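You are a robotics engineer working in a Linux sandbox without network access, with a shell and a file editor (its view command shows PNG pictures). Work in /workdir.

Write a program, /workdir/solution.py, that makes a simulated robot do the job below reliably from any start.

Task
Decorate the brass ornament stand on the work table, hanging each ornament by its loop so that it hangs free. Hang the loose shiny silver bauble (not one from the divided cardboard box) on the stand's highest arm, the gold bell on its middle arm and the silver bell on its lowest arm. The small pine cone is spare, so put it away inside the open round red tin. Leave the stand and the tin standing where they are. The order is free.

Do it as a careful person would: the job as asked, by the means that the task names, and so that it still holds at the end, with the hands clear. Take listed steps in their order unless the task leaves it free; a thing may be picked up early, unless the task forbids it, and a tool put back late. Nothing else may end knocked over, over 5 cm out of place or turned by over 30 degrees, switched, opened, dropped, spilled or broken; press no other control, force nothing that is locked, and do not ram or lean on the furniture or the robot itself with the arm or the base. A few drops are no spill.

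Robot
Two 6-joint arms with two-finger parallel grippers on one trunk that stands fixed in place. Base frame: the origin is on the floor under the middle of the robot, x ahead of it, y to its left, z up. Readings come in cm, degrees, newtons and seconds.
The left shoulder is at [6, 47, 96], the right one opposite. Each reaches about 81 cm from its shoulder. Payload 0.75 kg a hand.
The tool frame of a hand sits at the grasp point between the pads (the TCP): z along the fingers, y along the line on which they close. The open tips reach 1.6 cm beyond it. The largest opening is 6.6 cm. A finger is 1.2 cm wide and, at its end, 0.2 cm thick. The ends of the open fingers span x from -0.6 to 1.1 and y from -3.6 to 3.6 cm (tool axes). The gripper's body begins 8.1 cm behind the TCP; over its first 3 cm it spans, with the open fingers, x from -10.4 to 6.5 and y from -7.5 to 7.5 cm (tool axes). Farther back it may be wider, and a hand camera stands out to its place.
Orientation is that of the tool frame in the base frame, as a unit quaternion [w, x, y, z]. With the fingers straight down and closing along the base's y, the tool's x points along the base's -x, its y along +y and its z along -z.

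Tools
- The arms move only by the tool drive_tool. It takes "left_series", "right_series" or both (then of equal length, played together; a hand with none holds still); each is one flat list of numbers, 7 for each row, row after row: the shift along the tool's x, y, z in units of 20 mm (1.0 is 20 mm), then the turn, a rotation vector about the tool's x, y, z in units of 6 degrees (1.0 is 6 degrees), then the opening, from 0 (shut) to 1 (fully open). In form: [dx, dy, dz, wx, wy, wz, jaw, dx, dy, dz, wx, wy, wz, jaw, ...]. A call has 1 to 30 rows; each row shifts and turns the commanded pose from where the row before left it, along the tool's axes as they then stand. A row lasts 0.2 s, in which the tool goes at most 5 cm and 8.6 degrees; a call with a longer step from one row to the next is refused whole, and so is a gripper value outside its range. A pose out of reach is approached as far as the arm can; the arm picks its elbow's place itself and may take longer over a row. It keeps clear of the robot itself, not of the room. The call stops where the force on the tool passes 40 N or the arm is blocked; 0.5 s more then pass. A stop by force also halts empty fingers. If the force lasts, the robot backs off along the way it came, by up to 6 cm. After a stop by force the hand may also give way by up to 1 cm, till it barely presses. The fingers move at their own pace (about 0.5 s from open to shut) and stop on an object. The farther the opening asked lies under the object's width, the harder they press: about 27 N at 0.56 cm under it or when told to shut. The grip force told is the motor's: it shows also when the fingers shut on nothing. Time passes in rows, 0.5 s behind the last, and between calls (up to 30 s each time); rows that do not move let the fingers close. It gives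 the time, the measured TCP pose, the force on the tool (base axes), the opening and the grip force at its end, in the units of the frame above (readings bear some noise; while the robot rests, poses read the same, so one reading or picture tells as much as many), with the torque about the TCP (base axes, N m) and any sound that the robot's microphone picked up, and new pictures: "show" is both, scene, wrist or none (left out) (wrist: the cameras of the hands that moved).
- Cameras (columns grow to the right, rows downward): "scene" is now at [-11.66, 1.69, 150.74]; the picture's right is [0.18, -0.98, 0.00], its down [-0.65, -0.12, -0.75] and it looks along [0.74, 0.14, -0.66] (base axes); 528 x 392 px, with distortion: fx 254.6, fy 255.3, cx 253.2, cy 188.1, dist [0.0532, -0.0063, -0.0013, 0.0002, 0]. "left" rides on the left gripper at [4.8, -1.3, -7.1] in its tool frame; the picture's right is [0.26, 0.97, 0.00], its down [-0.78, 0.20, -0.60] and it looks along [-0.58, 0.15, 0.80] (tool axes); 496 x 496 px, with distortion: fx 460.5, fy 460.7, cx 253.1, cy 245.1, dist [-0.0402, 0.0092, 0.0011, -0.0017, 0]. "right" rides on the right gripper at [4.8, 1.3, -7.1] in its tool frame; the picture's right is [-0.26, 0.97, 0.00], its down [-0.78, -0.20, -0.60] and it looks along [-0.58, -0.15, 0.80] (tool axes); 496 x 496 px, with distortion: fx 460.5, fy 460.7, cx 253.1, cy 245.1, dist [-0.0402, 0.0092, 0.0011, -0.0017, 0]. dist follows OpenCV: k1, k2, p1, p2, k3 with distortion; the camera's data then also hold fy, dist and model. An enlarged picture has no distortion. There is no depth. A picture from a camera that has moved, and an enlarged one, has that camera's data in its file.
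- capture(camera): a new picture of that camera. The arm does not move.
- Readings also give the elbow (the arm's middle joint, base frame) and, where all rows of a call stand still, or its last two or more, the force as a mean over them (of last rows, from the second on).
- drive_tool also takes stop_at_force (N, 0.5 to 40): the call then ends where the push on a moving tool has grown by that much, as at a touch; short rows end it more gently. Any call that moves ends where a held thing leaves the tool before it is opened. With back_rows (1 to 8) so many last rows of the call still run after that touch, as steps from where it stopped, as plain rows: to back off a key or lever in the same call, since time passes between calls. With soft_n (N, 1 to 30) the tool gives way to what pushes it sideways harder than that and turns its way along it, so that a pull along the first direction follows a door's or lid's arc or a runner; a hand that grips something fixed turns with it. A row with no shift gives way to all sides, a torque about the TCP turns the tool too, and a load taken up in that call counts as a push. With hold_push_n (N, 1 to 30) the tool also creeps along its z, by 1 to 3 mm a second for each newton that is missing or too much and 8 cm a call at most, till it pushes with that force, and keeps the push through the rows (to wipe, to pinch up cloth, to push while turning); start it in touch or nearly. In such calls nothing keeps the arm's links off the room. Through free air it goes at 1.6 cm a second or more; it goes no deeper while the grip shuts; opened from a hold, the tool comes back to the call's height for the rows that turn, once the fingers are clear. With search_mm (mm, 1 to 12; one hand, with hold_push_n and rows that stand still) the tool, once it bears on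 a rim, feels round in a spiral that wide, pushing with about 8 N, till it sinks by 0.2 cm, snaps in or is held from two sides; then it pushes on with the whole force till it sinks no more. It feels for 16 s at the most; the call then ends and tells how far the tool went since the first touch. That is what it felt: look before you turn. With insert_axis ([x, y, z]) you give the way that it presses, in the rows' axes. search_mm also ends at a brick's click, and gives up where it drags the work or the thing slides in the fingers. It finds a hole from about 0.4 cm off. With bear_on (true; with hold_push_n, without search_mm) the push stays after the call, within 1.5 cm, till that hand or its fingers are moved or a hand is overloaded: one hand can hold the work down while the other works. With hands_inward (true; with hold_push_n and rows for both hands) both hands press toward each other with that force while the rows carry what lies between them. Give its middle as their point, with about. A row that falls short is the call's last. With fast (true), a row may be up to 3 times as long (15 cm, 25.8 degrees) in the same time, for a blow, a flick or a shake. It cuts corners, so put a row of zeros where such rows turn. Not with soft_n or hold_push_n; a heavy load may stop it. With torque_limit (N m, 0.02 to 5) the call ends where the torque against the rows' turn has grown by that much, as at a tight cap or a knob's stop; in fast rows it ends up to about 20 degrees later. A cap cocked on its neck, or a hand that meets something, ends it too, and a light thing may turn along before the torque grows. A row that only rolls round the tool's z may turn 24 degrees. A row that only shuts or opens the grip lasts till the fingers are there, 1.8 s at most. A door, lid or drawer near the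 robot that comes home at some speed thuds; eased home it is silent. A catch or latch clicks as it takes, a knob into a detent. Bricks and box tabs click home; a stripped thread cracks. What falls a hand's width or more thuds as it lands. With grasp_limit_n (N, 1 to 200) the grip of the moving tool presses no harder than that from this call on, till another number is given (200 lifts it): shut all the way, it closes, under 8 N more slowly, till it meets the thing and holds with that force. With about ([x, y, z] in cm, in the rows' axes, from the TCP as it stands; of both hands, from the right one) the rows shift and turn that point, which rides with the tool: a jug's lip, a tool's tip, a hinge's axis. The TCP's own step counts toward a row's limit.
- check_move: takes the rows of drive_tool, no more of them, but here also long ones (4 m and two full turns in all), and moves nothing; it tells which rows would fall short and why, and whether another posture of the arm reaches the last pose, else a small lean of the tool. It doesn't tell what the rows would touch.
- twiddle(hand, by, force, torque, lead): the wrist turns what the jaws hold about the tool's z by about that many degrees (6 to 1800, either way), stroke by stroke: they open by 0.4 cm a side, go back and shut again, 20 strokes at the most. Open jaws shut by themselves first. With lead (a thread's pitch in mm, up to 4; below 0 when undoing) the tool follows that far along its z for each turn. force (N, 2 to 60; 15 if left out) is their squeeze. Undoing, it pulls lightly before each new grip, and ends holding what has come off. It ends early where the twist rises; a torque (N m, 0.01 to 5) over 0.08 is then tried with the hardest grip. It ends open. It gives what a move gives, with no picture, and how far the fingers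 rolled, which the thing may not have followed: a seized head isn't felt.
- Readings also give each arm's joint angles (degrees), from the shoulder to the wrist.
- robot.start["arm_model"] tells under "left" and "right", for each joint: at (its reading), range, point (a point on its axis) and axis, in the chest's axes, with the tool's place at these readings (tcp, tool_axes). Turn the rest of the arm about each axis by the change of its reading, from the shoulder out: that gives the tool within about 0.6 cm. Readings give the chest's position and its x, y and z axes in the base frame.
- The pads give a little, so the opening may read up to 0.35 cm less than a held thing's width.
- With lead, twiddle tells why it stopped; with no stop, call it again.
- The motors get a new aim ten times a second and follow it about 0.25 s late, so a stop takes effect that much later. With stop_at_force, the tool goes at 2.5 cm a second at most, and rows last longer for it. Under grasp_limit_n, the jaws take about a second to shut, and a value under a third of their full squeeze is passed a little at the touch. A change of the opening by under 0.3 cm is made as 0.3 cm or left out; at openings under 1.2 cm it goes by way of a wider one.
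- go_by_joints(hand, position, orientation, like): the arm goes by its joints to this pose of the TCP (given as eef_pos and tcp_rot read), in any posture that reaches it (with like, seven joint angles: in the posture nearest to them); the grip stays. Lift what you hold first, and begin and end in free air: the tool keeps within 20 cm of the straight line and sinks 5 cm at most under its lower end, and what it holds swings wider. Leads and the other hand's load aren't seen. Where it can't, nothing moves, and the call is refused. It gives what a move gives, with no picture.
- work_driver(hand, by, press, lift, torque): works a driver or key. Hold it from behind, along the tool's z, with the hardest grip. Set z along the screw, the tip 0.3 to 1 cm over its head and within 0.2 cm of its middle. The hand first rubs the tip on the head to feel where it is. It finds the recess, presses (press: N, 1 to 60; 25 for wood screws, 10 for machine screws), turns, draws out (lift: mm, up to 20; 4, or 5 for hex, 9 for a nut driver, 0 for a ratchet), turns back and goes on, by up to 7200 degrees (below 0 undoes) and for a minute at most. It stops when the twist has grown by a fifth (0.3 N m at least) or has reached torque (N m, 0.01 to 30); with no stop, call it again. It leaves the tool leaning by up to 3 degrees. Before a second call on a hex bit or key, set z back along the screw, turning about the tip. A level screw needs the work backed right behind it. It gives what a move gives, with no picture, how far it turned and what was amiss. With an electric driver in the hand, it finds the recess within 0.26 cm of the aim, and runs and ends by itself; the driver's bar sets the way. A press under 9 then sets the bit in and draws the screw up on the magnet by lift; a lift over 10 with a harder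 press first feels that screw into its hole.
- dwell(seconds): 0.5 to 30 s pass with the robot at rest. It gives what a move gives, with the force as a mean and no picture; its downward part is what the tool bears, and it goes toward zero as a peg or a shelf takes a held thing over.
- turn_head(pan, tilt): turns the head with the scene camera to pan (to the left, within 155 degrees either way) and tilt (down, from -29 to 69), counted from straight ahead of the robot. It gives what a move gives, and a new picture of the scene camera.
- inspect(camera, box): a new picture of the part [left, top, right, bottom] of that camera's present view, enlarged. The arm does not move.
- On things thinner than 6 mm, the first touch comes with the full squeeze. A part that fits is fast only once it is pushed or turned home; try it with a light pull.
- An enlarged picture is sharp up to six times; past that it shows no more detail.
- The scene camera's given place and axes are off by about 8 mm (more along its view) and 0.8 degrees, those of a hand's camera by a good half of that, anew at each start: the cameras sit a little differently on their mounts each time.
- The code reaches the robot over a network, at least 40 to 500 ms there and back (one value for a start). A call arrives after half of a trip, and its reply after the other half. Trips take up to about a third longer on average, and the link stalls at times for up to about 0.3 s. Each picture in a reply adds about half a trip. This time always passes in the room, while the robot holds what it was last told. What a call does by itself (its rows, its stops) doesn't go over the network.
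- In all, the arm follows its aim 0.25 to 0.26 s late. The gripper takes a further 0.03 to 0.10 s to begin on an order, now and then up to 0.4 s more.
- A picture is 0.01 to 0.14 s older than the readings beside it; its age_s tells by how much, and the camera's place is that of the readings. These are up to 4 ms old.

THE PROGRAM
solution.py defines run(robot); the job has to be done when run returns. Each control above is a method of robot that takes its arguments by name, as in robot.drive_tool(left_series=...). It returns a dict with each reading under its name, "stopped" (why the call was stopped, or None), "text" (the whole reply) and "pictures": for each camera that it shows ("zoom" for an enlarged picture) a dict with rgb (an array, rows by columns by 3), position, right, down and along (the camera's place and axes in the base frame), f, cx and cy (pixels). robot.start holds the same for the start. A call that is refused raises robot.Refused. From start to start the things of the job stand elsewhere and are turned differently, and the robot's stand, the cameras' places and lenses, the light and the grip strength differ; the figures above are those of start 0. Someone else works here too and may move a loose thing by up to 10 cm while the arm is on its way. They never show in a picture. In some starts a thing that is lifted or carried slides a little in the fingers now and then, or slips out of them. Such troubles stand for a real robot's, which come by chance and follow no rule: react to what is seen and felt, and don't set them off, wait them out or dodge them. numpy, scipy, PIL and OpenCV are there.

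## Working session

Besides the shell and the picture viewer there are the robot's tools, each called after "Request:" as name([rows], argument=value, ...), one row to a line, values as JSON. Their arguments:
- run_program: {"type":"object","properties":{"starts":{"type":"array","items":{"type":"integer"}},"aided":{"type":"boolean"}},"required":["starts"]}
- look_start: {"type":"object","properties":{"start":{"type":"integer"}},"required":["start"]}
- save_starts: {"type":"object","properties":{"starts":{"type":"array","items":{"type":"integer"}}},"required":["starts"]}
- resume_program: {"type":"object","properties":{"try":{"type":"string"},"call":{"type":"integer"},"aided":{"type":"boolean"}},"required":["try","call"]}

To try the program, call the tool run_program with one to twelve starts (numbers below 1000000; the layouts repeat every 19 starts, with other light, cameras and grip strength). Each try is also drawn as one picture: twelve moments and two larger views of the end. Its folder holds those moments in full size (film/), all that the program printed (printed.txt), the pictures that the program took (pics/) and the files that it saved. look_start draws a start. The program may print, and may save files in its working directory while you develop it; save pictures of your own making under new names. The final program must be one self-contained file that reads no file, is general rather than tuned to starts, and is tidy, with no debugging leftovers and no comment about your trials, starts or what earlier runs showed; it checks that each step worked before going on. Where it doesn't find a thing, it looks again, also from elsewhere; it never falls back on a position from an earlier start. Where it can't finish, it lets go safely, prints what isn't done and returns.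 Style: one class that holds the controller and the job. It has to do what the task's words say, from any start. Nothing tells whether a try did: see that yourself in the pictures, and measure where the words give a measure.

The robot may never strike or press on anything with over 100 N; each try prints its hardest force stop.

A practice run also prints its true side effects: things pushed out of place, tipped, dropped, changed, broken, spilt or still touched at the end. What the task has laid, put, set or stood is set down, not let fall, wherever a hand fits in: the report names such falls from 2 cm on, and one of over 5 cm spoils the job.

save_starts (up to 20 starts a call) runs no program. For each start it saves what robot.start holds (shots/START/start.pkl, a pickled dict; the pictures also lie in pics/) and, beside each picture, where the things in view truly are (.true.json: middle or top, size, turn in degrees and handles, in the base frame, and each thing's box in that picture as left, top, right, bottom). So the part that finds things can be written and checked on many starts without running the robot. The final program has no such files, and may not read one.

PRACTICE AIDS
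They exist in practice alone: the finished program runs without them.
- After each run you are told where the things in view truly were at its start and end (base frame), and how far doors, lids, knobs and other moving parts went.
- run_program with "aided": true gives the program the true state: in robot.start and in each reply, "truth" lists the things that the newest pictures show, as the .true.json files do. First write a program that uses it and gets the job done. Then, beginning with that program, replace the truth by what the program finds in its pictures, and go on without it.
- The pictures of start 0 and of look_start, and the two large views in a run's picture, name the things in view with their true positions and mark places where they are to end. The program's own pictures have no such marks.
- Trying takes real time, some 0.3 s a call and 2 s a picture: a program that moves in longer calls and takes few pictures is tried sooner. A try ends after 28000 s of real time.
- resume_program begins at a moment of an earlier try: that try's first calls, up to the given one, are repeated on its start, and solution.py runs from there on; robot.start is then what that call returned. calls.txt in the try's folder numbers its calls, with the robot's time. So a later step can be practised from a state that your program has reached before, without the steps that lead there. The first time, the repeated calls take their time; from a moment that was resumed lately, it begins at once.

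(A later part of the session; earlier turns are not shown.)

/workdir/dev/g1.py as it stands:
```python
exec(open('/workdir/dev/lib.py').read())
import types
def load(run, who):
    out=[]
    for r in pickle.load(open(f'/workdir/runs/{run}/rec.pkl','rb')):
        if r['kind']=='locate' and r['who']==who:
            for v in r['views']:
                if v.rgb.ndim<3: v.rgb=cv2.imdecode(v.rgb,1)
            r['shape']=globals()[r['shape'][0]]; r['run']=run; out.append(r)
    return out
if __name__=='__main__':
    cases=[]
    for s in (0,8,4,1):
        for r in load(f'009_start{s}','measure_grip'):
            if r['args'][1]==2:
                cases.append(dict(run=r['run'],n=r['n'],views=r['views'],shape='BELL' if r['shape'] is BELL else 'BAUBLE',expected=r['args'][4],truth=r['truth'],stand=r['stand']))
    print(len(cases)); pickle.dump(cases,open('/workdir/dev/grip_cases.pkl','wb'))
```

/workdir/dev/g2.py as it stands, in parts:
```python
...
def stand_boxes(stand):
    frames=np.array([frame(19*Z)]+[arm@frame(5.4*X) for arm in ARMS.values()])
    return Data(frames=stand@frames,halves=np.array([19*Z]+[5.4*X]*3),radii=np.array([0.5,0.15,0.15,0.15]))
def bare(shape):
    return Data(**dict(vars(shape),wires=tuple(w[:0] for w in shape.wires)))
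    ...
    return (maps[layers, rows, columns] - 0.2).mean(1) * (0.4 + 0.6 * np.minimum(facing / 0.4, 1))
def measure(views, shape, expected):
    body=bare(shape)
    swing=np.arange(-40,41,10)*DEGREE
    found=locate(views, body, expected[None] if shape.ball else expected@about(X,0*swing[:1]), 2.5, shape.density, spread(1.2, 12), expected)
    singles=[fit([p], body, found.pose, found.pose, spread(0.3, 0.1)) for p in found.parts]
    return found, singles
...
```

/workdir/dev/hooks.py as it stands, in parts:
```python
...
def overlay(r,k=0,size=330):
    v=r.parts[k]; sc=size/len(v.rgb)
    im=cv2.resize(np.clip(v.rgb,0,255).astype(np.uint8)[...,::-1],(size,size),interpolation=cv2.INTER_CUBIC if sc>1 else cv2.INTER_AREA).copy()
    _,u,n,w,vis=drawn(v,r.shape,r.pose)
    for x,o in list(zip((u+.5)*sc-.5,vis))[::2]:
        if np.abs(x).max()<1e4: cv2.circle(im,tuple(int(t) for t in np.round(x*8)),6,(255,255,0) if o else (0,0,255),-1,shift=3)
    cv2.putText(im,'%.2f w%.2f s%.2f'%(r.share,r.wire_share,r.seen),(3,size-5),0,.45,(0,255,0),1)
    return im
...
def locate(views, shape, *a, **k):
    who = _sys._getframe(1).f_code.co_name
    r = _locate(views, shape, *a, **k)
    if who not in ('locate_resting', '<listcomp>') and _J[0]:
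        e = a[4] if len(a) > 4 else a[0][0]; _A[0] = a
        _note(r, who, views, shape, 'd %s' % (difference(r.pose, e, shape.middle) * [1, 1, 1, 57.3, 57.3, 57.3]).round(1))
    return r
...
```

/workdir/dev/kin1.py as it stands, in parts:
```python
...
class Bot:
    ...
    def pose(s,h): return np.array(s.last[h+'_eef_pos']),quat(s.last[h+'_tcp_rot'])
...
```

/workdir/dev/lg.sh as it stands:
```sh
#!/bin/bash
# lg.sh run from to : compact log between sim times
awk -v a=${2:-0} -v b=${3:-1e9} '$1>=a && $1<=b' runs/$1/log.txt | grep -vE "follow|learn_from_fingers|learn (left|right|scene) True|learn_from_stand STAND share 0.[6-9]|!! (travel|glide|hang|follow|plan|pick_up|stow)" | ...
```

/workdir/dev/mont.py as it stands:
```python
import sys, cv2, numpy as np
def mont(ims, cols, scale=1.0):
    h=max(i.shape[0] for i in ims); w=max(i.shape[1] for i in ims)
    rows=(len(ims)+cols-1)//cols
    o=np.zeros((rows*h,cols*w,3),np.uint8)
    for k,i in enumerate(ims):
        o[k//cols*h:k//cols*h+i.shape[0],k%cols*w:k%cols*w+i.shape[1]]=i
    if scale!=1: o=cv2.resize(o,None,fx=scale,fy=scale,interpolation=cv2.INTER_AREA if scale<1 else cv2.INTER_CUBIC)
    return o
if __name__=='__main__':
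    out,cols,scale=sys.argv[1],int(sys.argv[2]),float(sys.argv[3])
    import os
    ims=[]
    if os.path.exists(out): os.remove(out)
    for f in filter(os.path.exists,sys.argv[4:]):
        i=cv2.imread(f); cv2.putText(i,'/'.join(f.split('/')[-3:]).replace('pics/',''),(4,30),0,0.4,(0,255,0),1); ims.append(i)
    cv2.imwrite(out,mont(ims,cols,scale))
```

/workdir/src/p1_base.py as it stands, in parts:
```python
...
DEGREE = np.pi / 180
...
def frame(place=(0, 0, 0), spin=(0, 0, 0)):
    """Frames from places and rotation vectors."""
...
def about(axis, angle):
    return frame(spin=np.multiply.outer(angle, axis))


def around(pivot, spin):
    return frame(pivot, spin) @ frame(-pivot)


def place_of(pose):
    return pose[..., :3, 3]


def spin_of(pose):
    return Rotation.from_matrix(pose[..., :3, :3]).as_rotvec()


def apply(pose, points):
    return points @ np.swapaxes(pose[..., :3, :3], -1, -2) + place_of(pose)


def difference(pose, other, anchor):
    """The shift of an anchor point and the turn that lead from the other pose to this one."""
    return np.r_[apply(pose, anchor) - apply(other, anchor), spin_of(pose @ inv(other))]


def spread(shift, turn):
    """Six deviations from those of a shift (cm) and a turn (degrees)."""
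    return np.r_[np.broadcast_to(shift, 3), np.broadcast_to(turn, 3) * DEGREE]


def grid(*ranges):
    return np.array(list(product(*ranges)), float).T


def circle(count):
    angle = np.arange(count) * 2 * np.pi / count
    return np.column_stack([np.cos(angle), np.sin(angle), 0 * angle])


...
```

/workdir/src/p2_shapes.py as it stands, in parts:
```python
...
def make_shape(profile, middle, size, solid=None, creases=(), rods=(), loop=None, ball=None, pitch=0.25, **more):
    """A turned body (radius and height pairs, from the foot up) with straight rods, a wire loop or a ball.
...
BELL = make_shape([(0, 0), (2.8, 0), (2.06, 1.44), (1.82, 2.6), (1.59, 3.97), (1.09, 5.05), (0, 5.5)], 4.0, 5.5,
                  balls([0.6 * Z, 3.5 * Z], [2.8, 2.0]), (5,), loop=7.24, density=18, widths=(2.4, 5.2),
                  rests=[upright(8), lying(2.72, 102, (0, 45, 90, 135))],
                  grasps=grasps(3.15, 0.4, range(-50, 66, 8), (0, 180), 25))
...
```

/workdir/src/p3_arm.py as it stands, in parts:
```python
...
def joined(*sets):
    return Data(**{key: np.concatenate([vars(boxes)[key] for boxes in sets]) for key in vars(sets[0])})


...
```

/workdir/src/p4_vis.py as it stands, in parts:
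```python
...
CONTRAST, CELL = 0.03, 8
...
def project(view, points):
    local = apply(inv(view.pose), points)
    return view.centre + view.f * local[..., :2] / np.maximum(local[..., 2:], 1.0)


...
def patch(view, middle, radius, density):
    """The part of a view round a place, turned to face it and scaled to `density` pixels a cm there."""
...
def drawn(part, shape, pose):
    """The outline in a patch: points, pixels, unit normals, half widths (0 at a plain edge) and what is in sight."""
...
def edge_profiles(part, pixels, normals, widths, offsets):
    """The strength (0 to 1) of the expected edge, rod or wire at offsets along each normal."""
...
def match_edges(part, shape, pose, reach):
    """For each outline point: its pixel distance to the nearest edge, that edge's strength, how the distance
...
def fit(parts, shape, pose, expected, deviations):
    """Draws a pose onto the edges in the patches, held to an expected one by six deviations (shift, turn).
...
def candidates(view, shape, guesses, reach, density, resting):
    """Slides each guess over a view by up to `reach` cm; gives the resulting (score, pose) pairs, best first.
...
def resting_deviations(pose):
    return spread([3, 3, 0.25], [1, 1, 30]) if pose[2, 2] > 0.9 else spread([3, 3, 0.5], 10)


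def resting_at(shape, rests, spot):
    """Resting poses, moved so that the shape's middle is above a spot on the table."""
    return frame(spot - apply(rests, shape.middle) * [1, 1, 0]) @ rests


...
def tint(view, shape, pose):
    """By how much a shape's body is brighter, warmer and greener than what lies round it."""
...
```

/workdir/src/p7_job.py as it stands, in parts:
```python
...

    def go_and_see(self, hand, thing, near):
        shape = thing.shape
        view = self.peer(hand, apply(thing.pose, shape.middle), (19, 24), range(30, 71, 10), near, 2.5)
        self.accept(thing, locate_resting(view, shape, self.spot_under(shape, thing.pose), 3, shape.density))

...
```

```bash
cd /workdir; cat > dev/g3.py <<'EOF'
__name__='x'
exec(open('/workdir/dev/g2.py').read())
def wire_scores(part, shape, poses):
    span = np.arange(len(part.tones)) - part.centre[0]
    across = circle(16)[:8, :2]; along = across[:, ::-1] * [1, -1]
    if not hasattr(part,'ridges'):
        maps = np.array([cv2.dilate(edge_profiles(part, part.centre + np.outer(span, t), np.tile(n, (len(span), 1)), 1 + 0 * span, span), np.ones((1, 3), np.uint8)) for n, t in zip(across, along)])
        maps = np.clip(maps*2.5-0.5,0,1)
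        part.ridges = maps - np.array([cv2.blur(m,(3,15)) for m in maps])*0 - BG*np.array([cv2.blur(m,(21,5)) for m in maps])
    pixels = project(part, apply(poses, shape.wires[0][::2, None]).swapaxes(0,1) if False else shape.wires[0][::2] @ np.swapaxes(poses[:, :3, :3], 1, 2) + place_of(poses)[:, None]) - part.centre
    sides = np.roll(pixels, -1, 1) - np.roll(pixels, 1, 1)
    layers = np.round(np.arctan2(sides[..., 0], -sides[..., 1]) * 8 / np.pi).astype(int) % 8
    rows, columns = (np.clip((pixels * axis[layers]).sum(-1) + part.centre[0] + 0.5, 0, len(span) - 1).astype(int) for axis in (along, across))
    facing = np.abs(poses[:, :3, 1] @ part.pose[:3, 2])
    return part.ridges[layers, rows, columns].mean(1) * np.minimum(0.4 + 2 * facing, 1)
BG=float(sys.argv[1]) if len(sys.argv)>1 else 1.0
def measure(views, shape, expected):
    body=bare(shape)
    found=locate(views, body, expected[None], 2.5, shape.density, spread(1.2, 12), expected)
    lean, pivot, base = (60, 0*Z, frame(place_of(found.pose),spin_of(expected))) if shape.ball else (8, 3*Z, found.pose)
    a,b,yaw=grid(range(-lean,lean+1,3 if shape.ball else 2),range(-lean,lean+1,3 if shape.ball else 2),range(-90,90,10))*DEGREE
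    poses=base@around(pivot,np.outer(a,X)+np.outer(b,Y))@about(Z,yaw)
    turn=norm(spin_of(poses@inv(expected)),axis=1)
    S=np.array([wire_scores(p,shape,poses) for p in found.parts])
    total=S.sum(0)-0.15*turn
    fits=[]
    for _ in range(4):
        k=np.argmax(total); pose=poses[k]
        f=fit(found.parts,shape,pose,pose,spread(0.5,6)); f.raw=S[:,k]
        f.ws=np.array([wire_scores(p,shape,f.pose[None])[0] for p in found.parts]); f.turn=norm(spin_of(f.pose@inv(expected)))
        f.total=f.score+0.5*(f.ws.sum()-0.15*f.turn); fits.append(f)
        total[norm(spin_of(poses@inv(pose)),axis=1)<15*DEGREE]=-9
    fits.sort(key=lambda f:-f.total)
    return fits
import os
ims=[]
for c in cases:
    shape=globals()[c['shape']]
    for v in c['views']: v.boxes=joined(v.boxes,stand_boxes(c['stand']))
    t=time.time(); fits=measure(c['views'],shape,c['expected']); f=fits[0]
    d=difference(f.pose,c['expected'],shape.loop*Z)
    print(c['run'][-1],c['n'],c['shape'][:3],'%.2f w%.2f'%(f.share,f.wire_share),f.ws,'tot %.2f %.2f'%(f.total,fits[1].total),'d',(d[:3]@c['expected'][:3,:3]).round(1),np.degrees(d[3:]@c['expected'][:3,:3]).round(),'%.1fs'%(time.time()-t))
    for k in range(len(f.parts)):
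        im=overlay(f,k,220); cv2.putText(im,'%s %d'%(c['run'][-1],c['n']),(3,14),0,.45,(0,255,0),1); cv2.imwrite('/workdir/v/g_%s_%03d_%d.jpg'%(c['run'][-1],c['n'],k),im)
EOF
rm -f v/g_*; timeout 500 python3 dev/g3.py | sed -E 's/  +/ /g; s/\.([] ])/\1/g'
```

```text
0 32 BEL 0.59 w0.49 [0.08 0.47] tot 0.66 0.51 d [-0.2 0.3 0.2] [-2 1 1] 1.0s
0 34 BEL 0.51 w0.39 [0.19 0.1 ] tot 0.43 0.41 d [-0.1 0.8 -0.1] [-9 -1 1] 1.0s
0 46 BAU 0.51 w0.50 [0.33 0.16] tot 0.67 0.56 d [ 1.9 0.1 -0.5] [ -4 19 -11] 1.4s
0 49 BAU 0.64 w0.59 [0.59 0.21] tot 0.93 0.73 d [ 2.5 -0.3 -0.5] [ -0 24 -12] 1.2s
0 52 BAU 0.55 w0.52 [0.39 0.35] tot 0.83 0.55 d [ 2.4 -0.4 -0.6] [ -1 23 -13] 1.3s
0 55 BAU 0.67 w0.74 [0.64 0.24] tot 1.01 0.75 d [ 2.3 -0.3 -0.6] [ -0 25 -14] 1.3s
0 67 BEL 0.59 w0.77 [0.51 0.52] tot 1.02 0.95 d [-0.1 0 0 ] [-0 1 -1] 0.8s
0 69 BEL 0.57 w0.45 [0.49 0.11] tot 0.74 0.66 d [-0 -0.6 0.1] [ 4 -1 18] 0.8s
0 98 BAU 0.56 w0.60 [0.27 0.39] tot 0.81 0.54 d [ 1 2.2 -2 ] [-15 6 -1] 1.4s
0 100 BAU 0.62 w0.69 [0.45 0.14] tot 0.78 0.55 d [ 0.2 -0 -0.2] [ 0 1 -1] 1.3s
0 102 BAU 0.69 w0.67 [0.5] tot 0.85 0.62 d [ 0.6 -0.5 -0.5] [ 3 2 -0] 0.7s
8 32 BEL 0.60 w0.73 [0.43 0.44] tot 0.89 0.89 d [ 0.3 -0.4 0.4] [ 4 -2 -2] 0.8s
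8 34 BEL 0.57 w0.47 [0.1 0.21] tot 0.57 0.47 d [-0 -0.1 0.2] [ 1 1 -1] 0.8s
8 37 BEL 0.60 w0.71 [0.42 0.39] tot 0.88 0.88 d [ 0.1 -0 0.1] [ 4 -2 -1] 0.8s
8 39 BEL 0.61 w0.76 [0.24 0.34] tot 0.73 0.48 d [-0.2 0.1 -0.2] [-1 -3 -0] 0.8s
8 51 BAU 0.63 w0.67 [0.43 0.47] tot 1.01 0.62 d [ 1.6 -0.3 0.1] [ 3 18 -9] 1.2s
8 54 BAU 0.71 w0.81 [0.63 0.5 ] tot 1.18 1.08 d [ 1.7 -0.6 -0 ] [ 4 20 -8] 1.2s
8 57 BAU 0.55 w0.56 [0.28 0.47] tot 0.87 0.70 d [ 1.7 -0.5 -0 ] [ 3 19 -8] 1.3s
8 60 BAU 0.56 w0.64 [0.28 0.51] tot 0.89 0.64 d [ 1.8 -0.5 0 ] [ 3 18 -8] 1.2s
8 72 BEL 0.70 w0.82 [0.42] tot 0.83 0.72 d [ 0.5 -0.3 0.1] [-1 -0 -7] 0.4s
8 74 BEL 0.63 w0.67 [0.41] tot 0.75 0.71 d [ 0.1 -0.2 0.1] [-1 -1 0] 0.4s
8 114 BAU 0.69 w0.68 [0.34 0.37] tot 0.86 0.84 d [ 0.4 0.6 -0.3] [ -6 7 -13] 1.3s
8 116 BAU 0.69 w0.67 [0.32 0.55] tot 0.93 0.85 d [ 1.4 -0.5 -0.1] [ 3 12 -1] 1.2s
8 118 BAU 0.72 w0.71 [0.39 0.32] tot 0.86 0.84 d [ 0.3 -0.1 -0.1] [2 5 1] 1.2s
8 120 BAU 0.78 w0.84 [0.65] tot 0.92 0.84 d [-0.2 0.1 -0 ] [-1 -1 0] 0.6s
4 32 BEL 0.58 w0.76 [0.08 0.34] tot 0.58 0.43 d [-0.2 0.5 0.4] [-2 -0 -1] 0.8s
4 35 BEL 0.54 w0.58 [0.44 0.4 ] tot 0.82 0.52 d [-0.3 0.3 0.3] [-2 -3 -0] 0.8s
4 38 BEL 0.60 w0.63 [0.42 0.2 ] tot 0.69 0.47 d [-0 0.1 0.1] [-1 0 3] 0.9s
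4 50 BAU 0.64 w0.64 [0.49 0.46] tot 1.00 0.95 d [ 2.2 -0.4 -0.4] [ -0 25 -16] 1.3s
4 53 BAU 0.70 w0.78 [0.62 0.41] tot 1.12 0.61 d [ 1.8 -0.1 -0.3] [ 0 26 -15] 1.3s
4 56 BAU 0.71 w0.80 [0.65 0.41] tot 1.14 0.80 d [ 2 -0.2 -0.4] [ -0 25 -14] 1.4s
4 59 BAU 0.54 w0.45 [0.23 0.39] tot 0.78 0.62 d [ 1.9 -0.4 -0.5] [ 1 24 -13] 1.3s
4 71 BEL 0.57 w0.61 [0.43 0.37] tot 0.82 0.55 d [ 0.5 0.1 -0.1] [-1 5 -0] 0.9s
4 73 BEL 0.54 w0.54 [0.34 0.41] tot 0.77 0.74 d [-0.1 0.1 -0 ] [-1 -1 1] 0.9s
4 96 BAU 0.69 w0.70 [0.35 0.36] tot 0.90 0.55 d [ 0.1 0.3 -0.1] [ -4 -0 -12] 1.3s
4 98 BAU 0.62 w0.62 [0.59] tot 0.86 0.72 d [ 0.3 -0.2 0 ] [1 0 3] 0.7s
1 32 BEL 0.47 w0.53 [0.3 0.37] tot 0.70 0.40 d [-0.7 -0 -0.6] [-2 -4 1] 0.9s
1 34 BEL 0.47 w0.54 [0.46 0.07] tot 0.65 0.52 d [-0 -0.4 -0.5] [ 4 2 -1] 0.9s
1 36 BEL 0.44 w0.44 [-0.05 0.34] tot 0.46 0.44 d [0.2 0.4 0.3] [-7 0 -5] 0.9s
1 39 BEL 0.46 w0.32 [0.1 0.14] tot 0.50 0.47 d [-0 -0.1 0.3] [-0 -2 -0] 0.9s
1 42 BEL 0.45 w0.35 [0.02 0.22] tot 0.46 0.41 d [0 0.2 0.4] [-4 -1 4] 0.9s
1 45 BEL 0.57 w0.43 [0.1 0.11] tot 0.51 0.43 d [-0 -0.1 0.3] [-2 -1 0] 0.9s
1 48 BEL 0.44 w0.39 [0.33 0.17] tot 0.59 0.54 d [-0.1 0.5 0.1] [-8 -1 20] 0.8s
1 89 BEL 0.51 w0.56 [0.17 0.41] tot 0.63 0.50 d [ 0.1 0.1 -0.4] [-1 -1 -0] 0.8s
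```

```bash
cd /workdir; cat > dev/g4.py <<'EOF'
__name__='x'
exec(open('/workdir/dev/g2.py').read())
ims=[]
for c in cases:
    if (c['run'][-1],c['n']) not in [('1',48),('1',39),('0',34),('8',34)]: continue
    shape=globals()[c['shape']]
    for v in c['views']: v.boxes=joined(v.boxes,stand_boxes(c['stand']))
    f=locate(c['views'],shape,c['expected'][None],2,18,spread(1,8),c['expected'])
    for p in f.parts:
        e,s,r,w,vis=match_edges(p,shape,f.pose,1.2)
        print(c['run'][-1],c['n'],'%.0f px/cm'%(p.whole.f/norm(place_of(p.pose)-place_of(f.pose))),' '.join('%d/%+.0f'%(a*10,b*1) if o else '-' for a,b,o in zip(s[w][::2],e[w][::2],vis[w][::2])))
        u=project(p,apply(f.pose,shape.loop*Z)).astype(int); h=50
        im=np.clip(p.rgb,0,255).astype(np.uint8)[...,::-1]; im=cv2.getRectSubPix(im,(2*h,2*h),tuple(map(float,u))); im=cv2.resize(im,(330,330),interpolation=cv2.INTER_CUBIC)
        _,px,n,ww,vis=drawn(p,shape,f.pose)
        for x,o in list(zip((px-u+h)*3.3,vis))[::2]: cv2.circle(im,tuple(int(t) for t in x),1,(255,255,0) if o else (0,0,255),-1)
        ims.append(im)
cv2.imwrite('v/a.jpg',np.vstack([np.hstack(ims[i:i+4]) for i in (0,4)]))
EOF
timeout 500 python3 dev/g4.py
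```

```text
0 34 14 px/cm - - 4/+1 7/-0 8/-1 0/+1 5/-0 0/-3 - - - - - - - - - 0/-3 3/-1 5/+1 6/+1 - - 8/-0
0 34 18 px/cm - - - - 7/+0 8/-1 8/-3 5/-0 6/-2 6/-2 5/-1 - - - 7/-0 - - - - - - - - -
8 34 15 px/cm - - - - 7/+3 5/+0 6/+0 8/-0 7/-0 8/+0 8/-0 9/-2 9/+1 9/+1 9/-0 8/-1 7/-2 4/+0 0/-3 - - - - -
8 34 15 px/cm 8/+0 - - - - - - - 7/+0 6/+1 8/-0 8/+0 - - - - 9/+1 9/+0 7/-1 8/+1 - 7/-1 8/-0 8/+0
1 39 13 px/cm 9/+0 9/-0 8/-0 7/-0 7/-0 6/-2 5/-1 8/-1 8/-1 7/-1 6/-0 7/-0 8/+0 8/+0 8/-0 8/+0 8/-0 8/-0 7/-2 0/-3 6/+1 - - -
1 39 12 px/cm - - - 8/+3 6/+2 5/+1 7/-1 0/-3 7/+2 6/-0 6/-1 8/+0 8/-0 8/-2 6/-1 7/-1 6/-2 4/-2 - - - - - -
1 48 12 px/cm 8/+0 7/+2 8/-3 0/-3 0/-3 4/-1 4/-2 0/-3 5/-2 3/+3 0/-3 7/+1 8/-1 8/-0 6/+1 - - 7/+1 6/+1 8/+2 - - - 0/-3
1 48 12 px/cm - - - 7/-2 5/-3 0/-3 7/+3 6/-2 2/+1 4/-0 2/+0 7/+0 8/-0 8/+1 6/-1 7/+0 7/+2 0/-3 - - - - - -
```

View /workdir/v/a.jpg

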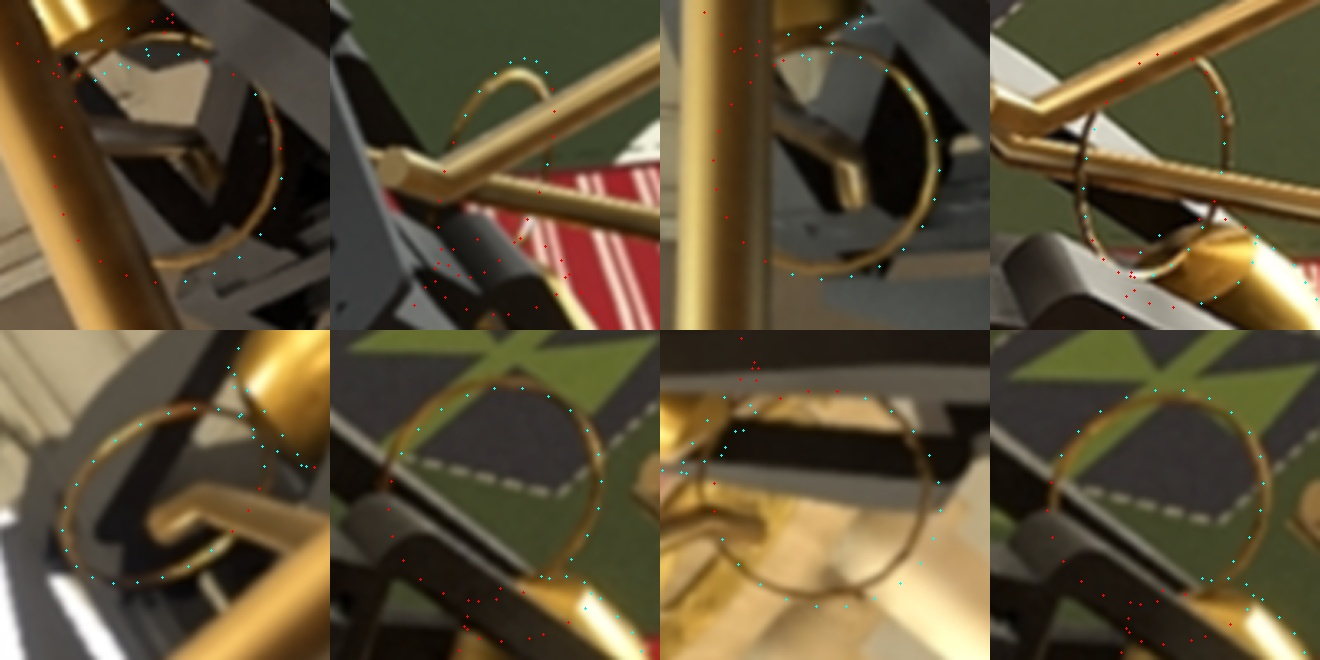

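```bash
cd /workdir; ls shots | head -30 | tr '\n' ' '; python3 - <<'EOF'
import json,glob
for s in (0,1,4,8,13):
    T=json.load(open(glob.glob(f'/workdir/shots/{s}/pics/*scene.true.json')[0]))
    T=T if isinstance(T,list) else T.get('things',T)
    print(s,[(o['name'][:11],o['size']) for o in T if 'bell orn' in o['name'] or 'shiny' in o['name'] or 'cone orn' in o['name']])
EOF
```

```text
0 1 10 11 12 13 14 15 16 17 18 2 3 4 5 6 7 8 9 0 [('shiny silve', [6.0, 6.0, 10.6]), ('gold bell o', [5.6, 5.3, 9.2]), ('silver bell', [5.6, 5.3, 9.2]), ('pine cone o', [4.9, 4.7, 10.0])]
1 [('shiny silve', [6.0, 6.0, 10.6]), ('gold bell o', [5.6, 5.3, 9.2]), ('silver bell', [5.6, 5.3, 9.2]), ('pine cone o', [4.9, 4.7, 10.0])]
4 [('shiny silve', [6.0, 6.0, 10.6]), ('gold bell o', [5.6, 5.3, 9.2]), ('silver bell', [5.6, 5.3, 9.2]), ('pine cone o', [4.9, 4.7, 10.0])]
8 [('shiny silve', [6.0, 6.0, 10.6]), ('gold bell o', [5.6, 5.3, 9.2]), ('silver bell', [5.6, 5.3, 9.2]), ('pine cone o', [4.9, 4.7, 10.0])]
13 [('shiny silve', [6.0, 6.0, 10.6]), ('gold bell o', [5.6, 5.3, 9.2]), ('silver bell', [5.6, 5.3, 9.2]), ('pine cone o', [4.9, 4.7, 10.0])]
```

```bash
cd /workdir; cat > dev/g5.py <<'EOF'
__name__='x'
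exec(open('/workdir/dev/g2.py').read()); exec(open('/workdir/dev/g1.py').read())
D=[]
for s in (0,8,4,1):
    for who in ('measure_grip','pick_up','go_and_see'):
        for r in load(f'009_start{s}',who):
            if r['shape'] is BELL and r['pose'] is not None and (who!='measure_grip' or r['args'][1]==2):
                if who=='measure_grip':
                    for v in r['views']: v.boxes=joined(v.boxes,stand_boxes(r['stand']))
                parts=[patch(v,apply(r['pose'],BELL.middle),7,18) for v in r['views']]
                D.append((who,parts,r['pose']))
print(len(D))
prof=BELL.profile.copy()
def mk(prof,loop=7.24): return make_shape(prof,4.0,5.5,None,(5,),loop=loop)
def ev(shape,show=False):
    out={}; H=[];E=[]
    for who,parts,pose in D:
        f=fit(parts,shape,pose,pose,spread(1,8) if who=='measure_grip' else spread([1,1,1],[2,2,10]))
        out.setdefault(who,[]).append((f.share,f.wire_share))
        for p in parts:
            e,s,rows,w,vis=match_edges(p,shape,f.pose,2); pts,px,n,_,_=drawn(p,shape,f.pose); L=apply(inv(f.pose),pts)
            ctr=project(p,apply(f.pose,np.where(w[:,None],shape.loop*Z,np.clip(L[:,2:],1,4)*Z)))
            sg=np.sign(((px-ctr)*n).sum(1)); ok=vis&(s>0.5)&(np.abs(e)<3)
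            H+=list(np.where(w,np.where(L[:,2]>7.24,12,10),L[:,2])[ok]); E+=list((e*sg/18)[ok])
    print({k:np.mean(v,0).round(3) for k,v in out.items()})
    if show:
        H=np.array(H);E=np.array(E)
        print(' '.join('%.1f:%+.2f'%(a,np.median(E[(H>=a)&(H<b)])) for a,b in zip([-1,.01,.5,1,1.5,2,2.5,3,3.5,4,4.5,5,5.1,9,11],[.01,.5,1,1.5,2,2.5,3,3.5,4,4.5,5,5.1,6,11,13])))
ev(mk(prof),1)
ev(mk(prof*[.975,1]),1)
ev(mk(prof,7.14),1)
ev(mk(prof*[.975,1],7.14),1)
EOF
timeout 500 python3 dev/g5.py
```

```text
51
{'measure_grip': array([0.56, 0.59]), 'pick_up': array([0.68, 0.79]), 'go_and_see': array([0.65, 0.74])}
-1.0:-0.00 0.0:+0.05 0.5:+0.04 1.0:-0.01 1.5:-0.03 2.0:-0.01 2.5:+0.02 3.0:+0.03 3.5:+0.03 4.0:-0.01 4.5:-0.01 5.0:-0.00 5.1:-0.02 9.0:-0.00 11.0:-0.00
{'measure_grip': array([0.57, 0.6 ]), 'pick_up': array([0.66, 0.77]), 'go_and_see': array([0.59, 0.72])}
-1.0:-0.00 0.0:+0.06 0.5:+0.03 1.0:-0.00 1.5:-0.01 2.0:+0.01 2.5:+0.03 3.0:+0.05 3.5:+0.04 4.0:-0.00 4.5:-0.01 5.0:-0.00 5.1:-0.03 9.0:+0.00 11.0:-0.00
{'measure_grip': array([0.56, 0.61]), 'pick_up': array([0.66, 0.74]), 'go_and_see': array([0.62, 0.74])}
-1.0:-0.00 0.0:+0.04 0.5:+0.03 1.0:-0.01 1.5:-0.04 2.0:-0.02 2.5:+0.00 3.0:+0.02 3.5:+0.01 4.0:-0.02 4.5:-0.03 5.0:-0.01 5.1:-0.03 9.0:-0.01 11.0:+0.00
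{'measure_grip': array([0.57, 0.61]), 'pick_up': array([0.65, 0.73]), 'go_and_see': array([0.6 , 0.73])}
-1.0:-0.00 0.0:+0.06 0.5:+0.02 1.0:+0.00 1.5:-0.02 2.0:-0.00 2.5:+0.03 3.0:+0.04 3.5:+0.04 4.0:-0.01 4.5:-0.01 5.0:-0.01 5.1:-0.03 9.0:-0.00 11.0:+0.00
```

```bash
cd /workdir; W=150 dev/lg.sh 009_start1 186 285 | grep -vE "learn|jaw|let_go" | head -50; echo ...; W=150 dev/lg.sh 009_start1 320 607 | grep -vE "learn|jaw|let_go|search (TIN|STAND)" | head -70
```

```text
193.1 c75 51 search TIN 0.82 w0.00 s1.00 n 1 scene spots 1 at [67.97 -16.05 75.77] axis [0 -0.01 1] tint [-1.44 0.52 -0.46]
193.1 c75 52 search BELL 0.73 w0.81 s1.00 n 1 scene spots 1 at [68.47 18.99 75.86] axis [0.01 -0 1] tint [-0.57 0.39 0.11]
193.1 c75 53 search BAUBLE 0.74 w0.87 s1.00 n 1 scene spots 1 at [75.51 26.44 78.6] axis [0.66 0.65 -0.38] tint [-0.14 -0.13 -0.03]
193.1 c75 54 search BELL 0.60 w0.63 s1.00 n 1 scene spots 1 at [45.68 0.26 75.86] axis [-0 -0 1] tint [-0.29 0.02 -0.01]
193.1 c75 55 search CONE 0.78 w0.67 s1.00 n 1 scene spots 1 at [48.32 -8.16 75.88] axis [0 -0 1] tint [-0.98 -0 -0.04]
193.1 c75 surveyed [('tin', 'err 0.1'), ('gold bell', 'err 0.1'), ('silver bauble', 'err 0.6'), ('silver bell', 'err 0.3'), ('pine cone', 'err 0.2')]
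193.1 c75 handle silver bauble
193.1 c75 !! handle no grasp leads to its place
193.1 c79 57 search TIN 0.81 w0.00 s1.00 n 1 scene spots 1 at [68.11 -15.98 75.76] axis [0 -0.01 1] tint [-1.44 0.52 -0.46]
193.1 c79 58 search BELL 0.73 w0.80 s1.00 n 1 scene spots 1 at [68.39 19.04 75.85] axis [0 0 1] tint [-0.57 0.38 0.11]
193.1 c79 59 search BAUBLE 0.75 w0.86 s1.00 n 1 scene spots 1 at [75.38 26.54 78.57] axis [0.67 0.64 -0.38] tint [-0.13 -0.13 -0.03]
193.1 c79 60 search BELL 0.62 w0.64 s1.00 n 1 scene spots 1 at [45.68 0.25 75.86] axis [-0 -0 1] tint [-0.29 0.02 -0.01]
193.1 c79 61 search CONE 0.77 w0.67 s1.00 n 1 scene spots 1 at [48.38 -8.17 75.87] axis [0 0 1] tint [-0.98 -0 -0.04]
193.1 c79 surveyed [('tin', 'err 0.2'), ('gold bell', 'err 0.2'), ('silver bauble', 'err 0.6'), ('silver bell', 'err 0.3'), ('pine cone', 'err 0.1')]
193.1 c79 handle silver bell
193.1 c79 plan silver bell left True cost 4.2 | pick head 3 pitch 38 | goal head -22 pitch 38 tilt 0 yaw 0 q [64 57 66 -68 52 104] [50 40 74 -56 25 65
207.5 c80 watch right [-14.03 -39.56 24.6]
214.5 c81 TRUTH silver bell [46 0.7 76] -> [39.2 -4.4 76] [0 0 1]
214.5 c82 62 go_and_see BELL 0.27 w0.23 s1.00 n 1 at [46.97 -2.78 75.69] axis [-0 0 1]
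214.5 c82 !! handle the silver bell is not where it was
227.7 c88 64 search TIN 0.79 w0.00 s1.00 n 1 scene spots 1 at [68.1 -16.07 75.75] axis [0 -0.01 1] tint [-1.44 0.52 -0.46]
227.7 c88 65 search BELL 0.74 w0.81 s1.00 n 1 scene spots 1 at [68.47 18.98 75.85] axis [0 0 1] tint [-0.57 0.39 0.11]
227.7 c88 66 search BAUBLE 0.73 w0.86 s1.00 n 1 scene spots 1 at [75.5 26.45 78.57] axis [0.66 0.65 -0.38] tint [-0.13 -0.13 -0.03]
227.7 c88 67 search BELL NONE scene spots 1
227.7 c88 68 search BELL 0.65 w0.69 s1.00 n 1 scene spots 101 at [36.93 -4.78 78.67] axis [0.96 -0.07 -0.27] tint [-0.46 0.04 -0.02]
227.7 c88 69 search CONE 0.77 w0.66 s1.00 n 1 scene spots 1 at [48.35 -8.2 75.88] axis [0 -0 1] tint [-1 0 -0.04]
227.7 c88 surveyed [('tin', 'err 0.2'), ('gold bell', 'err 0.1'), ('silver bauble', 'err 0.6'), ('silver bell', 'err 3.6'), ('pine cone', 'err 0.2')]
227.7 c88 handle pine cone
227.7 c88 plan pine cone right True cost 13.6 | pick head 9 pitch 60 | goal head 28 pitch 60 tilt 0 q [49 42 82 -31 36 65] [26 62 41 3 47 -1] cpu 0.4
240.9 c90 70 go_and_see CONE 0.74 w0.73 s1.00 n 1 at [48.49 -8.01 75.82] axis [0 0 1]
240.9 c90 plan pine cone right True cost 13.7 | pick head 9 pitch 60 | goal head 28 pitch 60 tilt 0 q [49 42 81 -30 37 64] [26 62 41 3 47 -1] cpu 0.3
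240.9 c90 pick_up right pine cone
243.7 c92 71 pick_up CONE 0.75 w0.69 s0.80 n 1 d [-0 -0.1 -0 -0.4 -0.1 -1.3]
245.9 c94 72 pick_up CONE 0.66 w0.44 s0.86 n 1 d [-0.1 0 0.1 -0.1 -0 -0.1]
254.3 c97 stow right pine cone
259.0 c100 73 stow TIN 0.73 w0.00 s1.00 n 1 d [-0.1 0 0.1 -0 -0.1 -1.1]
259.0 c100 74 stow TIN 0.70 w0.00 s0.64 n 2 d [-0.2 0.1 0.2 0.2 0.2 1.5]
261.1 c103 75 stow TIN 0.73 w0.00 s0.90 n 1 d [0 -0 -0 -0.2 -0 0.2]
261.1 c103 76 stow TIN 0.71 w0.00 s0.62 n 2 d [-0.1 0 0.1 0.1 0.2 1.1]
261.1 c103 set_down right pine cone
284.4 c116 78 search TIN 0.78 w0.00 s1.00 n 1 scene spots 1 at [68.07 -16.17 75.76] axis [0 -0.01 1] tint [-1.36 0.4 -0.35]
284.4 c116 79 search BELL 0.74 w0.81 s1.00 n 1 scene spots 1 at [68.48 18.97 75.85] axis [0 0 1] tint [-0.57 0.39 0.11]
284.4 c116 80 search BAUBLE 0.73 w0.85 s1.00 n 1 scene spots 1 at [75.52 26.45 78.57] axis [0.67 0.64 -0.38] tint [-0.14 -0.13 -0.03]
284.4 c116 81 search BELL 0.72 w0.74 s1.00 n 1 scene spots 1 at [39.37 -4.84 75.78] axis [-0.02 -0.01 1] tint [-0.53 0.04 -0.02]
284.4 c116 82 search CONE NONE scene spots 1
284.4 c116 83 search CONE 0.55 w0.40 s1.00 n 1 scene spots 101 at [34.92 -4.72 79.45] axis [0.89 -0.21 -0.41] tint [-0.62 0.03 -0.02]
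284.4 c116 surveyed [('tin', 'err 0.2'), ('gold bell', 'err 0.1'), ('silver bauble', 'err 0.6'), ('silver bell', 'err 0.1'), ('pine cone', 'err 34.3')
284.4 c116 handle gold bell
284.4 c116 plan gold bell left True cost 8.7 | pick head -56 pitch 38 | goal head -62 pitch 38 tilt 0 yaw 30 q [17 62 54 58 35 -85] [24 44 56 41 44 -6
...
323.7 c130 89 measure_grip BELL 0.45 w0.40 s0.59 n 2 d [-0.1 0 -0.4 -1 0 3.7]
323.7 c130 90 measure_grip BELL 0.50 w0.64 s0.65 n 2 d [-0 0 -0.5 -2.1 0.5 -59.7]
323.7 c130 grip True change [0.45 0.18 0.22 48.5 -1.28 34.81] loop in arm [13.63 -0.12 0.57]
323.7 c130 !! handle its place is out of reach with this grip
323.7 c130 put_back left gold bell
329.9 c131 set_down left gold bell
352.2 c140 93 search BELL 0.70 w0.79 s1.00 n 1 scene spots 1 at [68.79 19.49 75.86] axis [0 0 1] tint [-0.53 0.38 0.11]
352.2 c140 94 search BAUBLE 0.73 w0.86 s1.00 n 1 scene spots 1 at [75.57 26.52 78.6] axis [0.67 0.64 -0.38] tint [-0.13 -0.13 -0.03]
352.2 c140 95 search BELL NONE scene spots 1
352.2 c140 96 search BELL NONE scene spots 101
352.2 c140 97 search BELL NONE scene spots 101
352.2 c140 98 search CONE 0.52 w0.43 s1.00 n 1 scene spots 1 at [35.56 -3.98 78.51] axis [0.98 -0.15 -0.15] tint [-0.61 0.06 -0.03]
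368.4 c142 100 search BELL NONE left spots 1
368.4 c142 101 search BELL NONE left spots 101
368.4 c142 102 search BELL NONE left spots 101
381.9 c145 104 search BELL NONE right spots 1
381.9 c145 105 search BELL NONE right spots 101
381.9 c145 106 search BELL 0.58 w0.77 s0.65 n 1 right spots 101 at [68.53 -16.06 75.87] axis [-0 0.01 1] tint [-0.31 0.04 -0.01]
391.7 c146 surveyed [('tin', 'err 0.3'), ('gold bell', 'err 0.2'), ('silver bauble', 'err 0.7'), ('silver bell', 'err 31.2'), ('pine cone', 'err 33.8'
391.7 c146 handle silver bauble
391.7 c146 !! handle no grasp leads to its place
391.7 c150 109 search BELL 0.70 w0.80 s1.00 n 1 scene spots 1 at [68.69 19.64 75.83] axis [-0 0 1] tint [-0.53 0.38 0.11]
391.7 c150 110 search BAUBLE 0.74 w0.86 s1.00 n 1 scene spots 1 at [75.44 26.68 78.58] axis [0.66 0.65 -0.38] tint [-0.13 -0.13 -0.03]
391.7 c150 111 search BELL NONE scene spots 1
391.7 c150 112 search BELL NONE scene spots 101
391.7 c150 113 search BELL 0.55 w0.38 s1.00 n 1 scene spots 101 at [75.55 26.65 78.9] axis [0.9 0.3 -0.31] tint [-0.14 -0.16 -0.03]
391.7 c150 114 search CONE NONE scene spots 1
391.7 c150 115 search CONE 0.52 w0.39 s1.00 n 1 scene spots 101 at [34.79 -4.39 79.33] axis [0.89 -0.22 -0.39] tint [-0.61 0.02 -0.02]
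391.7 c150 surveyed [('tin', 'err 0.1'), ('gold bell', 'err 0.0'), ('silver bauble', 'err 0.6'), ('silver bell', 'err 47.9'), ('pine cone', 'err 34.4'
391.7 c150 handle silver bell
391.7 c150 !! handle no grasp leads to its place
391.7 c154 118 search BELL 0.70 w0.79 s1.00 n 1 scene spots 1 at [68.69 19.63 75.83] axis [0 0 1] tint [-0.53 0.38 0.11]
391.7 c154 119 search BAUBLE 0.74 w0.86 s1.00 n 1 scene spots 1 at [75.48 26.68 78.57] axis [0.67 0.64 -0.38] tint [-0.13 -0.13 -0.03]
391.7 c154 120 search BELL NONE scene spots 1
391.7 c154 121 search BELL NONE scene spots 101
391.7 c154 122 search BELL NONE scene spots 101
391.7 c154 123 search CONE 0.57 w0.69 s1.00 n 1 scene spots 1 at [35.57 -3.49 78.72] axis [0.94 -0.26 -0.22] tint [-0.62 0.06 -0.03]
427.5 c156 125 search BELL NONE left spots 1
427.5 c156 126 search BELL NONE left spots 101
427.5 c156 127 search BELL NONE left spots 101
441.2 c159 129 search BELL NONE right spots 1
441.2 c159 130 search BELL NONE right spots 101
441.2 c159 131 search BELL NONE right spots 101
456.3 c162 133 search BELL NONE left spots 1
456.3 c162 134 search BELL NONE left spots 101
456.3 c162 135 search BELL NONE left spots 101
470.7 c165 137 search BELL NONE right spots 1
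470.7 c165 138 search BELL NONE right spots 101
470.7 c165 139 search BELL NONE right spots 101
479.3 c166 surveyed [('tin', 'err 0.2'), ('gold bell', 'err 0.1'), ('silver bauble', 'err 0.7'), ('silver bell', None), ('pine cone', 'err 34.0')]
479.3 c166 handle pine cone
479.3 c166 !! handle no grasp leads to its place
479.3 c170 142 search BELL 0.69 w0.79 s1.00 n 1 scene spots 1 at [68.66 19.68 75.86] axis [0 -0 1] tint [-0.54 0.38 0.11]
479.3 c170 143 search BAUBLE 0.75 w0.86 s1.00 n 1 scene spots 1 at [75.43 26.73 78.59] axis [0.66 0.65 -0.38] tint [-0.13 -0.13 -0.03]
479.3 c170 144 search BELL NONE scene spots 101
479.3 c170 145 search BELL NONE scene spots 101
479.3 c170 146 search CONE 0.52 w0.40 s1.00 n 1 scene spots 1 at [34.75 -4.32 79.38] axis [0.89 -0.23 -0.39] tint [-0.61 0.02 -0.02]
507.4 c172 148 search BELL NONE left spots 101
507.4 c172 149 search BELL NONE left spots 101
521.8 c175 151 search BELL NONE right spots 101
521.8 c175 152 search BELL NONE right spots 101
536.6 c178 154 search BELL NONE left spots 101
536.6 c178 155 search BELL NONE left spots 101
550.5 c181 157 search BELL NONE right spots 101
550.5 c181 158 search BELL NONE right spots 101
559.5 c182 surveyed [('tin', 'err 0.2'), ('gold bell', 'err 0.1'), ('silver bauble', 'err 0.7'), ('silver bell', None), ('pine cone', 'err 34.5')]
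559.5 c182 handle gold bell
559.5 c182 plan gold bell left True cost 10.4 | pick head -48 pitch 38 | goal head -60 pitch 38 tilt 0 yaw 40 q [18 59 61 61 25 -84] [24 42 58 41 41 -
565.7 c183 watch right [-8.19 -22.56 24]
572.1 c185 159 go_and_see BELL 0.70 w0.84 s1.00 n 1 at [68.48 19.3 75.81] axis [-0 0 1]
```

```bash
cd /workdir; grep -h TRUTH runs/009_start*/log.txt | cut -c1-120 | head -40; cat > dev/g6.py <<'EOF'
__name__='x'
exec(open('/workdir/dev/g1.py').read())
r=[r for r in load('009_start1','search') if r['n']==68][0]; v=r['views'][0]
T=r['truth']['silver bell']; print(place_of(T), np.degrees(np.arctan2(T[1,0],T[0,0])))
x, y = grid(range(24, 90, CELL), range(-48, 49, CELL)); spots=np.column_stack([x,y,75.85+0*x]); spots=spots[norm(spots[:,:2]-place_of(T)[:2],axis=1)<12]
hits=[h for s in spots for h in candidates(v,BELL,resting_at(BELL,BELL.rests[0],s),4.8,8,True)[:1]]
for sc,p in sorted(hits,key=lambda h:-h[0])[:4]:
    print('%.3f'%sc,place_of(p),tint(v,BELL,p))
    spot=np.r_[apply(p,BELL.middle)[:2],75.85]
    for k,rests in enumerate(BELL.rests):
        f=locate([v], BELL, resting_at(BELL, rests, spot), 2.5, 10, resting_deviations(rests[0]), tries=3); print('   ',k,'%.2f %.2f w%.2f'%(f.score,f.share,f.wire_share),place_of(f.pose))
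        cv2.imwrite('v/t%d.jpg'%k,overlay(f))
    break
EOF
timeout 200 python3 dev/g6.py; python3 dev/mont.py v/a.jpg 3 1.0 v/t0.jpg v/t1.jpg runs/009_start1/o068_0*
```

```text
 173.4 c62   TRUTH silver bauble [67.8 19.8 79. ] -> [68.7 19.  79. ] [ 0.7   0.61 -0.36]
 174.8 c63   TRUTH silver bauble [68.7 19.  79. ] -> [68.4 19.7 79. ] [ 0.74  0.54 -0.39]
 214.5 c81   TRUTH silver bell [46.   0.7 76. ] -> [39.2 -4.4 76. ] [0. 0. 1.]
 214.6 c72   TRUTH silver bauble [71.4 23.3 79. ] -> [72.1 22.7 79. ] [ 0.68  0.63 -0.37]
 559.9 c205   TRUTH silver bauble [ 55.2   9.5 102.2] -> [ 56.1  10.4 102. ] [0. 0. 1.]
[39.2 -4.4 76. ] 137.0
0.247 [38.92 -4.96 75.85] [-0.47  0.04 -0.02]
    0 0.48 0.47 w0.21 [38.91 -4.99 75.84]
    1 0.66 0.64 w0.69 [36.94 -4.79 78.64]
```

View /workdir/v/a.jpg

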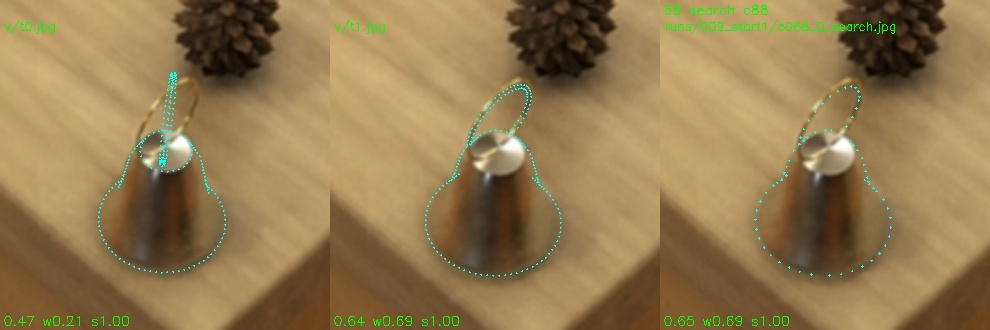

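```bash
cd /workdir; f() { awk -v a=$2 -v b=$3 '$1>=a && $1<=b' runs/$1/log.txt | grep -vE "learn" | sed -E 's/  +/ /g; s/\.([] ])/\1/g; s/\[ /[/g; s/ \]/]/g' | cut -c1-230; }; f 009_start0 160 186; echo; f 009_start4 200 226; echo; f 009_start0 405 414
```

```text
 162.3 c55 follow left 4.0 dq [58.5 59.5 -1.6 -13.4 -61.9 53.8] err [0.1 -0.11 0.07 0.03 -0.53 0.16] tcp [0.05 -0.19 0.15] w 6.59
 162.3 c56 locate 41 go_and_see BAUBLE share 0.69 wire 0.00 seen 1.00 n 1 at [68.33 19.85 78.96] axis [0.92 -0 -0.38]
 162.3 c56 plan silver bauble left True cost 7.9 | pick head -22 pitch 47 yz 0.03 xz -0.68 | goal head -72 pitch -47 yz 0.55 xz -0.41 tilt 14 yaw 9 hold [-0.2 0 0.4] q [25 57 61 -7 19 6] [38 53 84 154 97 152] cpu 0.1
 162.3 c56 pick_up left silver bauble
 166.3 c57 follow left 4.0 dq [-8.6 8.6 -5.2 4 -17.2 -46.1] err [-0.34 -0.05 -0.01 1.6 0.48 -1.37] tcp [-0.01 0.27 -0.07] w 6.59
 166.3 c58 locate 42 pick_up BAUBLE share 0.53 wire 0.00 seen 0.79 n 1 d [-0.1 -0.2 -0 -0 -0.1 -0]
 168.5 c59 follow left 0.8 dq [0.5 4 -4.5 -1.9 0.1 1.8] err [-0.18 -0.09 0 0.39 0.47 -1.45] tcp [-0.02 0.22 -0.02] w 6.59
 170.1 c60 follow left 0.8 dq [0.2 0.1 -0 -0.4 -0.5 1.5] err [-0.02 -0.01 -0.09 -0.37 -0.01 -0.15] tcp [0.08 0.04 0.08] w 6.59
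 170.1 c61 locate 43 pick_up BAUBLE share 0.58 wire 0.00 seen 0.85 n 1 d [0.1 -0.1 0.1 -0 0.6 -0]
 173.4 c62 TRUTH silver bauble [67.8 19.8 79] -> [68.7 19 79] [0.7 0.61 -0.36]
 173.4 c62 follow left 0.8 dq [-0.1 9.7 -12.7 1.7 3.1 -1.3] err [0.11 -0.46 0.24 1.01 -0.24 -0.12] tcp [-0.03 -0.26 0.44] w 6.60
 174.8 c63 TRUTH silver bauble [68.7 19 79] -> [68.4 19.7 79] [0.74 0.54 -0.39]
 174.8 c63 follow left 0.8 dq [-0.1 0.5 -0.2 -1 0.2 0.1] err [-0.01 0.03 -0.01 -1.49 -0.14 1.71] tcp [0.11 0.15 0.02] w 6.59
 177.0 c64 jaw left 0 -> 5.57 13.0
 179.6 c65 follow left 1.5 dq [0.1 -7.2 -0.4 1.9 7.2 -2.2] err [-0.08 -0.15 -0.34 0.51 0.42 0.17] tcp [0.07 -0 0.32] w 5.57
 179.6 c65 hang left silver bauble

 207.8 c68 follow left 4.0 dq [-4.7 0.2 6.8 5.8 -21.4 -44.6] err [0.05 -0.07 -0.12 0.61 -0.18 -0.22] tcp [0.08 -0.15 0.21] w 6.60
 207.8 c69 locate 46 pick_up BAUBLE share 0.62 wire 0.00 seen 0.86 n 1 d [0.1 -0.2 -0 0 -0.2 0]
 210.6 c70 follow left 0.8 dq [0.2 4.6 -5.7 -1.4 1.5 1.1] err [0.06 -0.15 0.13 -0.44 0.04 0.7] tcp [-0.04 -0.01 0.08] w 6.60
 210.6 c71 locate 47 pick_up BAUBLE share 0.66 wire 0.00 seen 1.00 n 1 d [-0.1 0.1 0.1 -0 0.5 -0]
 214.6 c72 TRUTH silver bauble [71.4 23.3 79] -> [72.1 22.7 79] [0.68 0.63 -0.37]
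 214.6 c72 follow left 0.8 dq [-0 10.2 -13.9 -0.2 3.7 -0] err [0.05 -0.36 -0.07 0.57 0.06 -0.55] tcp [0.07 -0.18 0.49] w 6.60
 216.1 c73 follow left 0.8 dq [-0.1 0.4 0.1 -0.6 -0.1 0.5] err [-0.27 0.01 0.02 0.61 -0.12 -0.77] tcp [0.11 0.23 0.01] w 6.59
 217.7 c74 follow left 0.8 dq [0.3 -0 -0 -0.6 0.1 0.8] err [-0.2 -0.04 0.22 -0.12 -0.23 -0.39] tcp [0.06 0.26 -0.06] w 6.60
 219.2 c75 follow left 0.8 dq [0.2 0 -0.2 0.1 0.2 0.4] err [-0.04 0.14 -0.31 0.26 0.67 0.07] tcp [-0.06 0.03 -0.11] w 6.60
 221.6 c76 jaw left 0 -> 5.54 13.4
 224.3 c77 follow left 1.5 dq [0 -7.1 -0.1 -0.8 6.7 0.5] err [0.21 0.22 -1.29 -0.29 1.01 0.97] tcp [0.14 -0.28 0.44] w 5.54
 224.3 c77 hang left silver bauble

 407.7 c156 follow left 4.0 dq [59.6 58.3 2.7 -13.7 -63.1 54.6] err [0.1 0.07 0.12 -0.39 0.29 0.72] tcp [-0.13 0.08 -0.17] w 6.60
 407.7 c157 locate 87 go_and_see BAUBLE share 0.74 wire 0.00 seen 1.00 n 1 at [66.96 20.45 78.89] axis [0.93 -0 -0.38]
 407.7 c157 plan silver bauble left True cost 8.6 | pick head -39 pitch 47 yz -0.06 xz -0.68 | goal head -72 pitch -41 yz 0.60 xz -0.45 tilt 10 yaw 10 hold [-0.3 0 0.4] q [21 55 65 34 22 -42] [38 49 88 152 93 151] cpu 0.1
 407.7 c157 pick_up left silver bauble
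 413.4 c158 follow left 4.0 dq [-15.2 9.4 -6.5 54.1 -10.9 -104.5] err [0.05 -0.37 0.27 -1.03 -0.45 1.03] tcp [0.03 0.13 0.21] w 6.60
 413.4 c159 locate 88 pick_up BAUBLE share 0.39 wire 0.00 seen 0.84 n 1 d [0.3 -0.4 0.1 0 0.2 -0.3]
 413.4 c159 !! pick_up the silver bauble is not where it was
 413.4 c159 !! handle the silver bauble is not where it was
```

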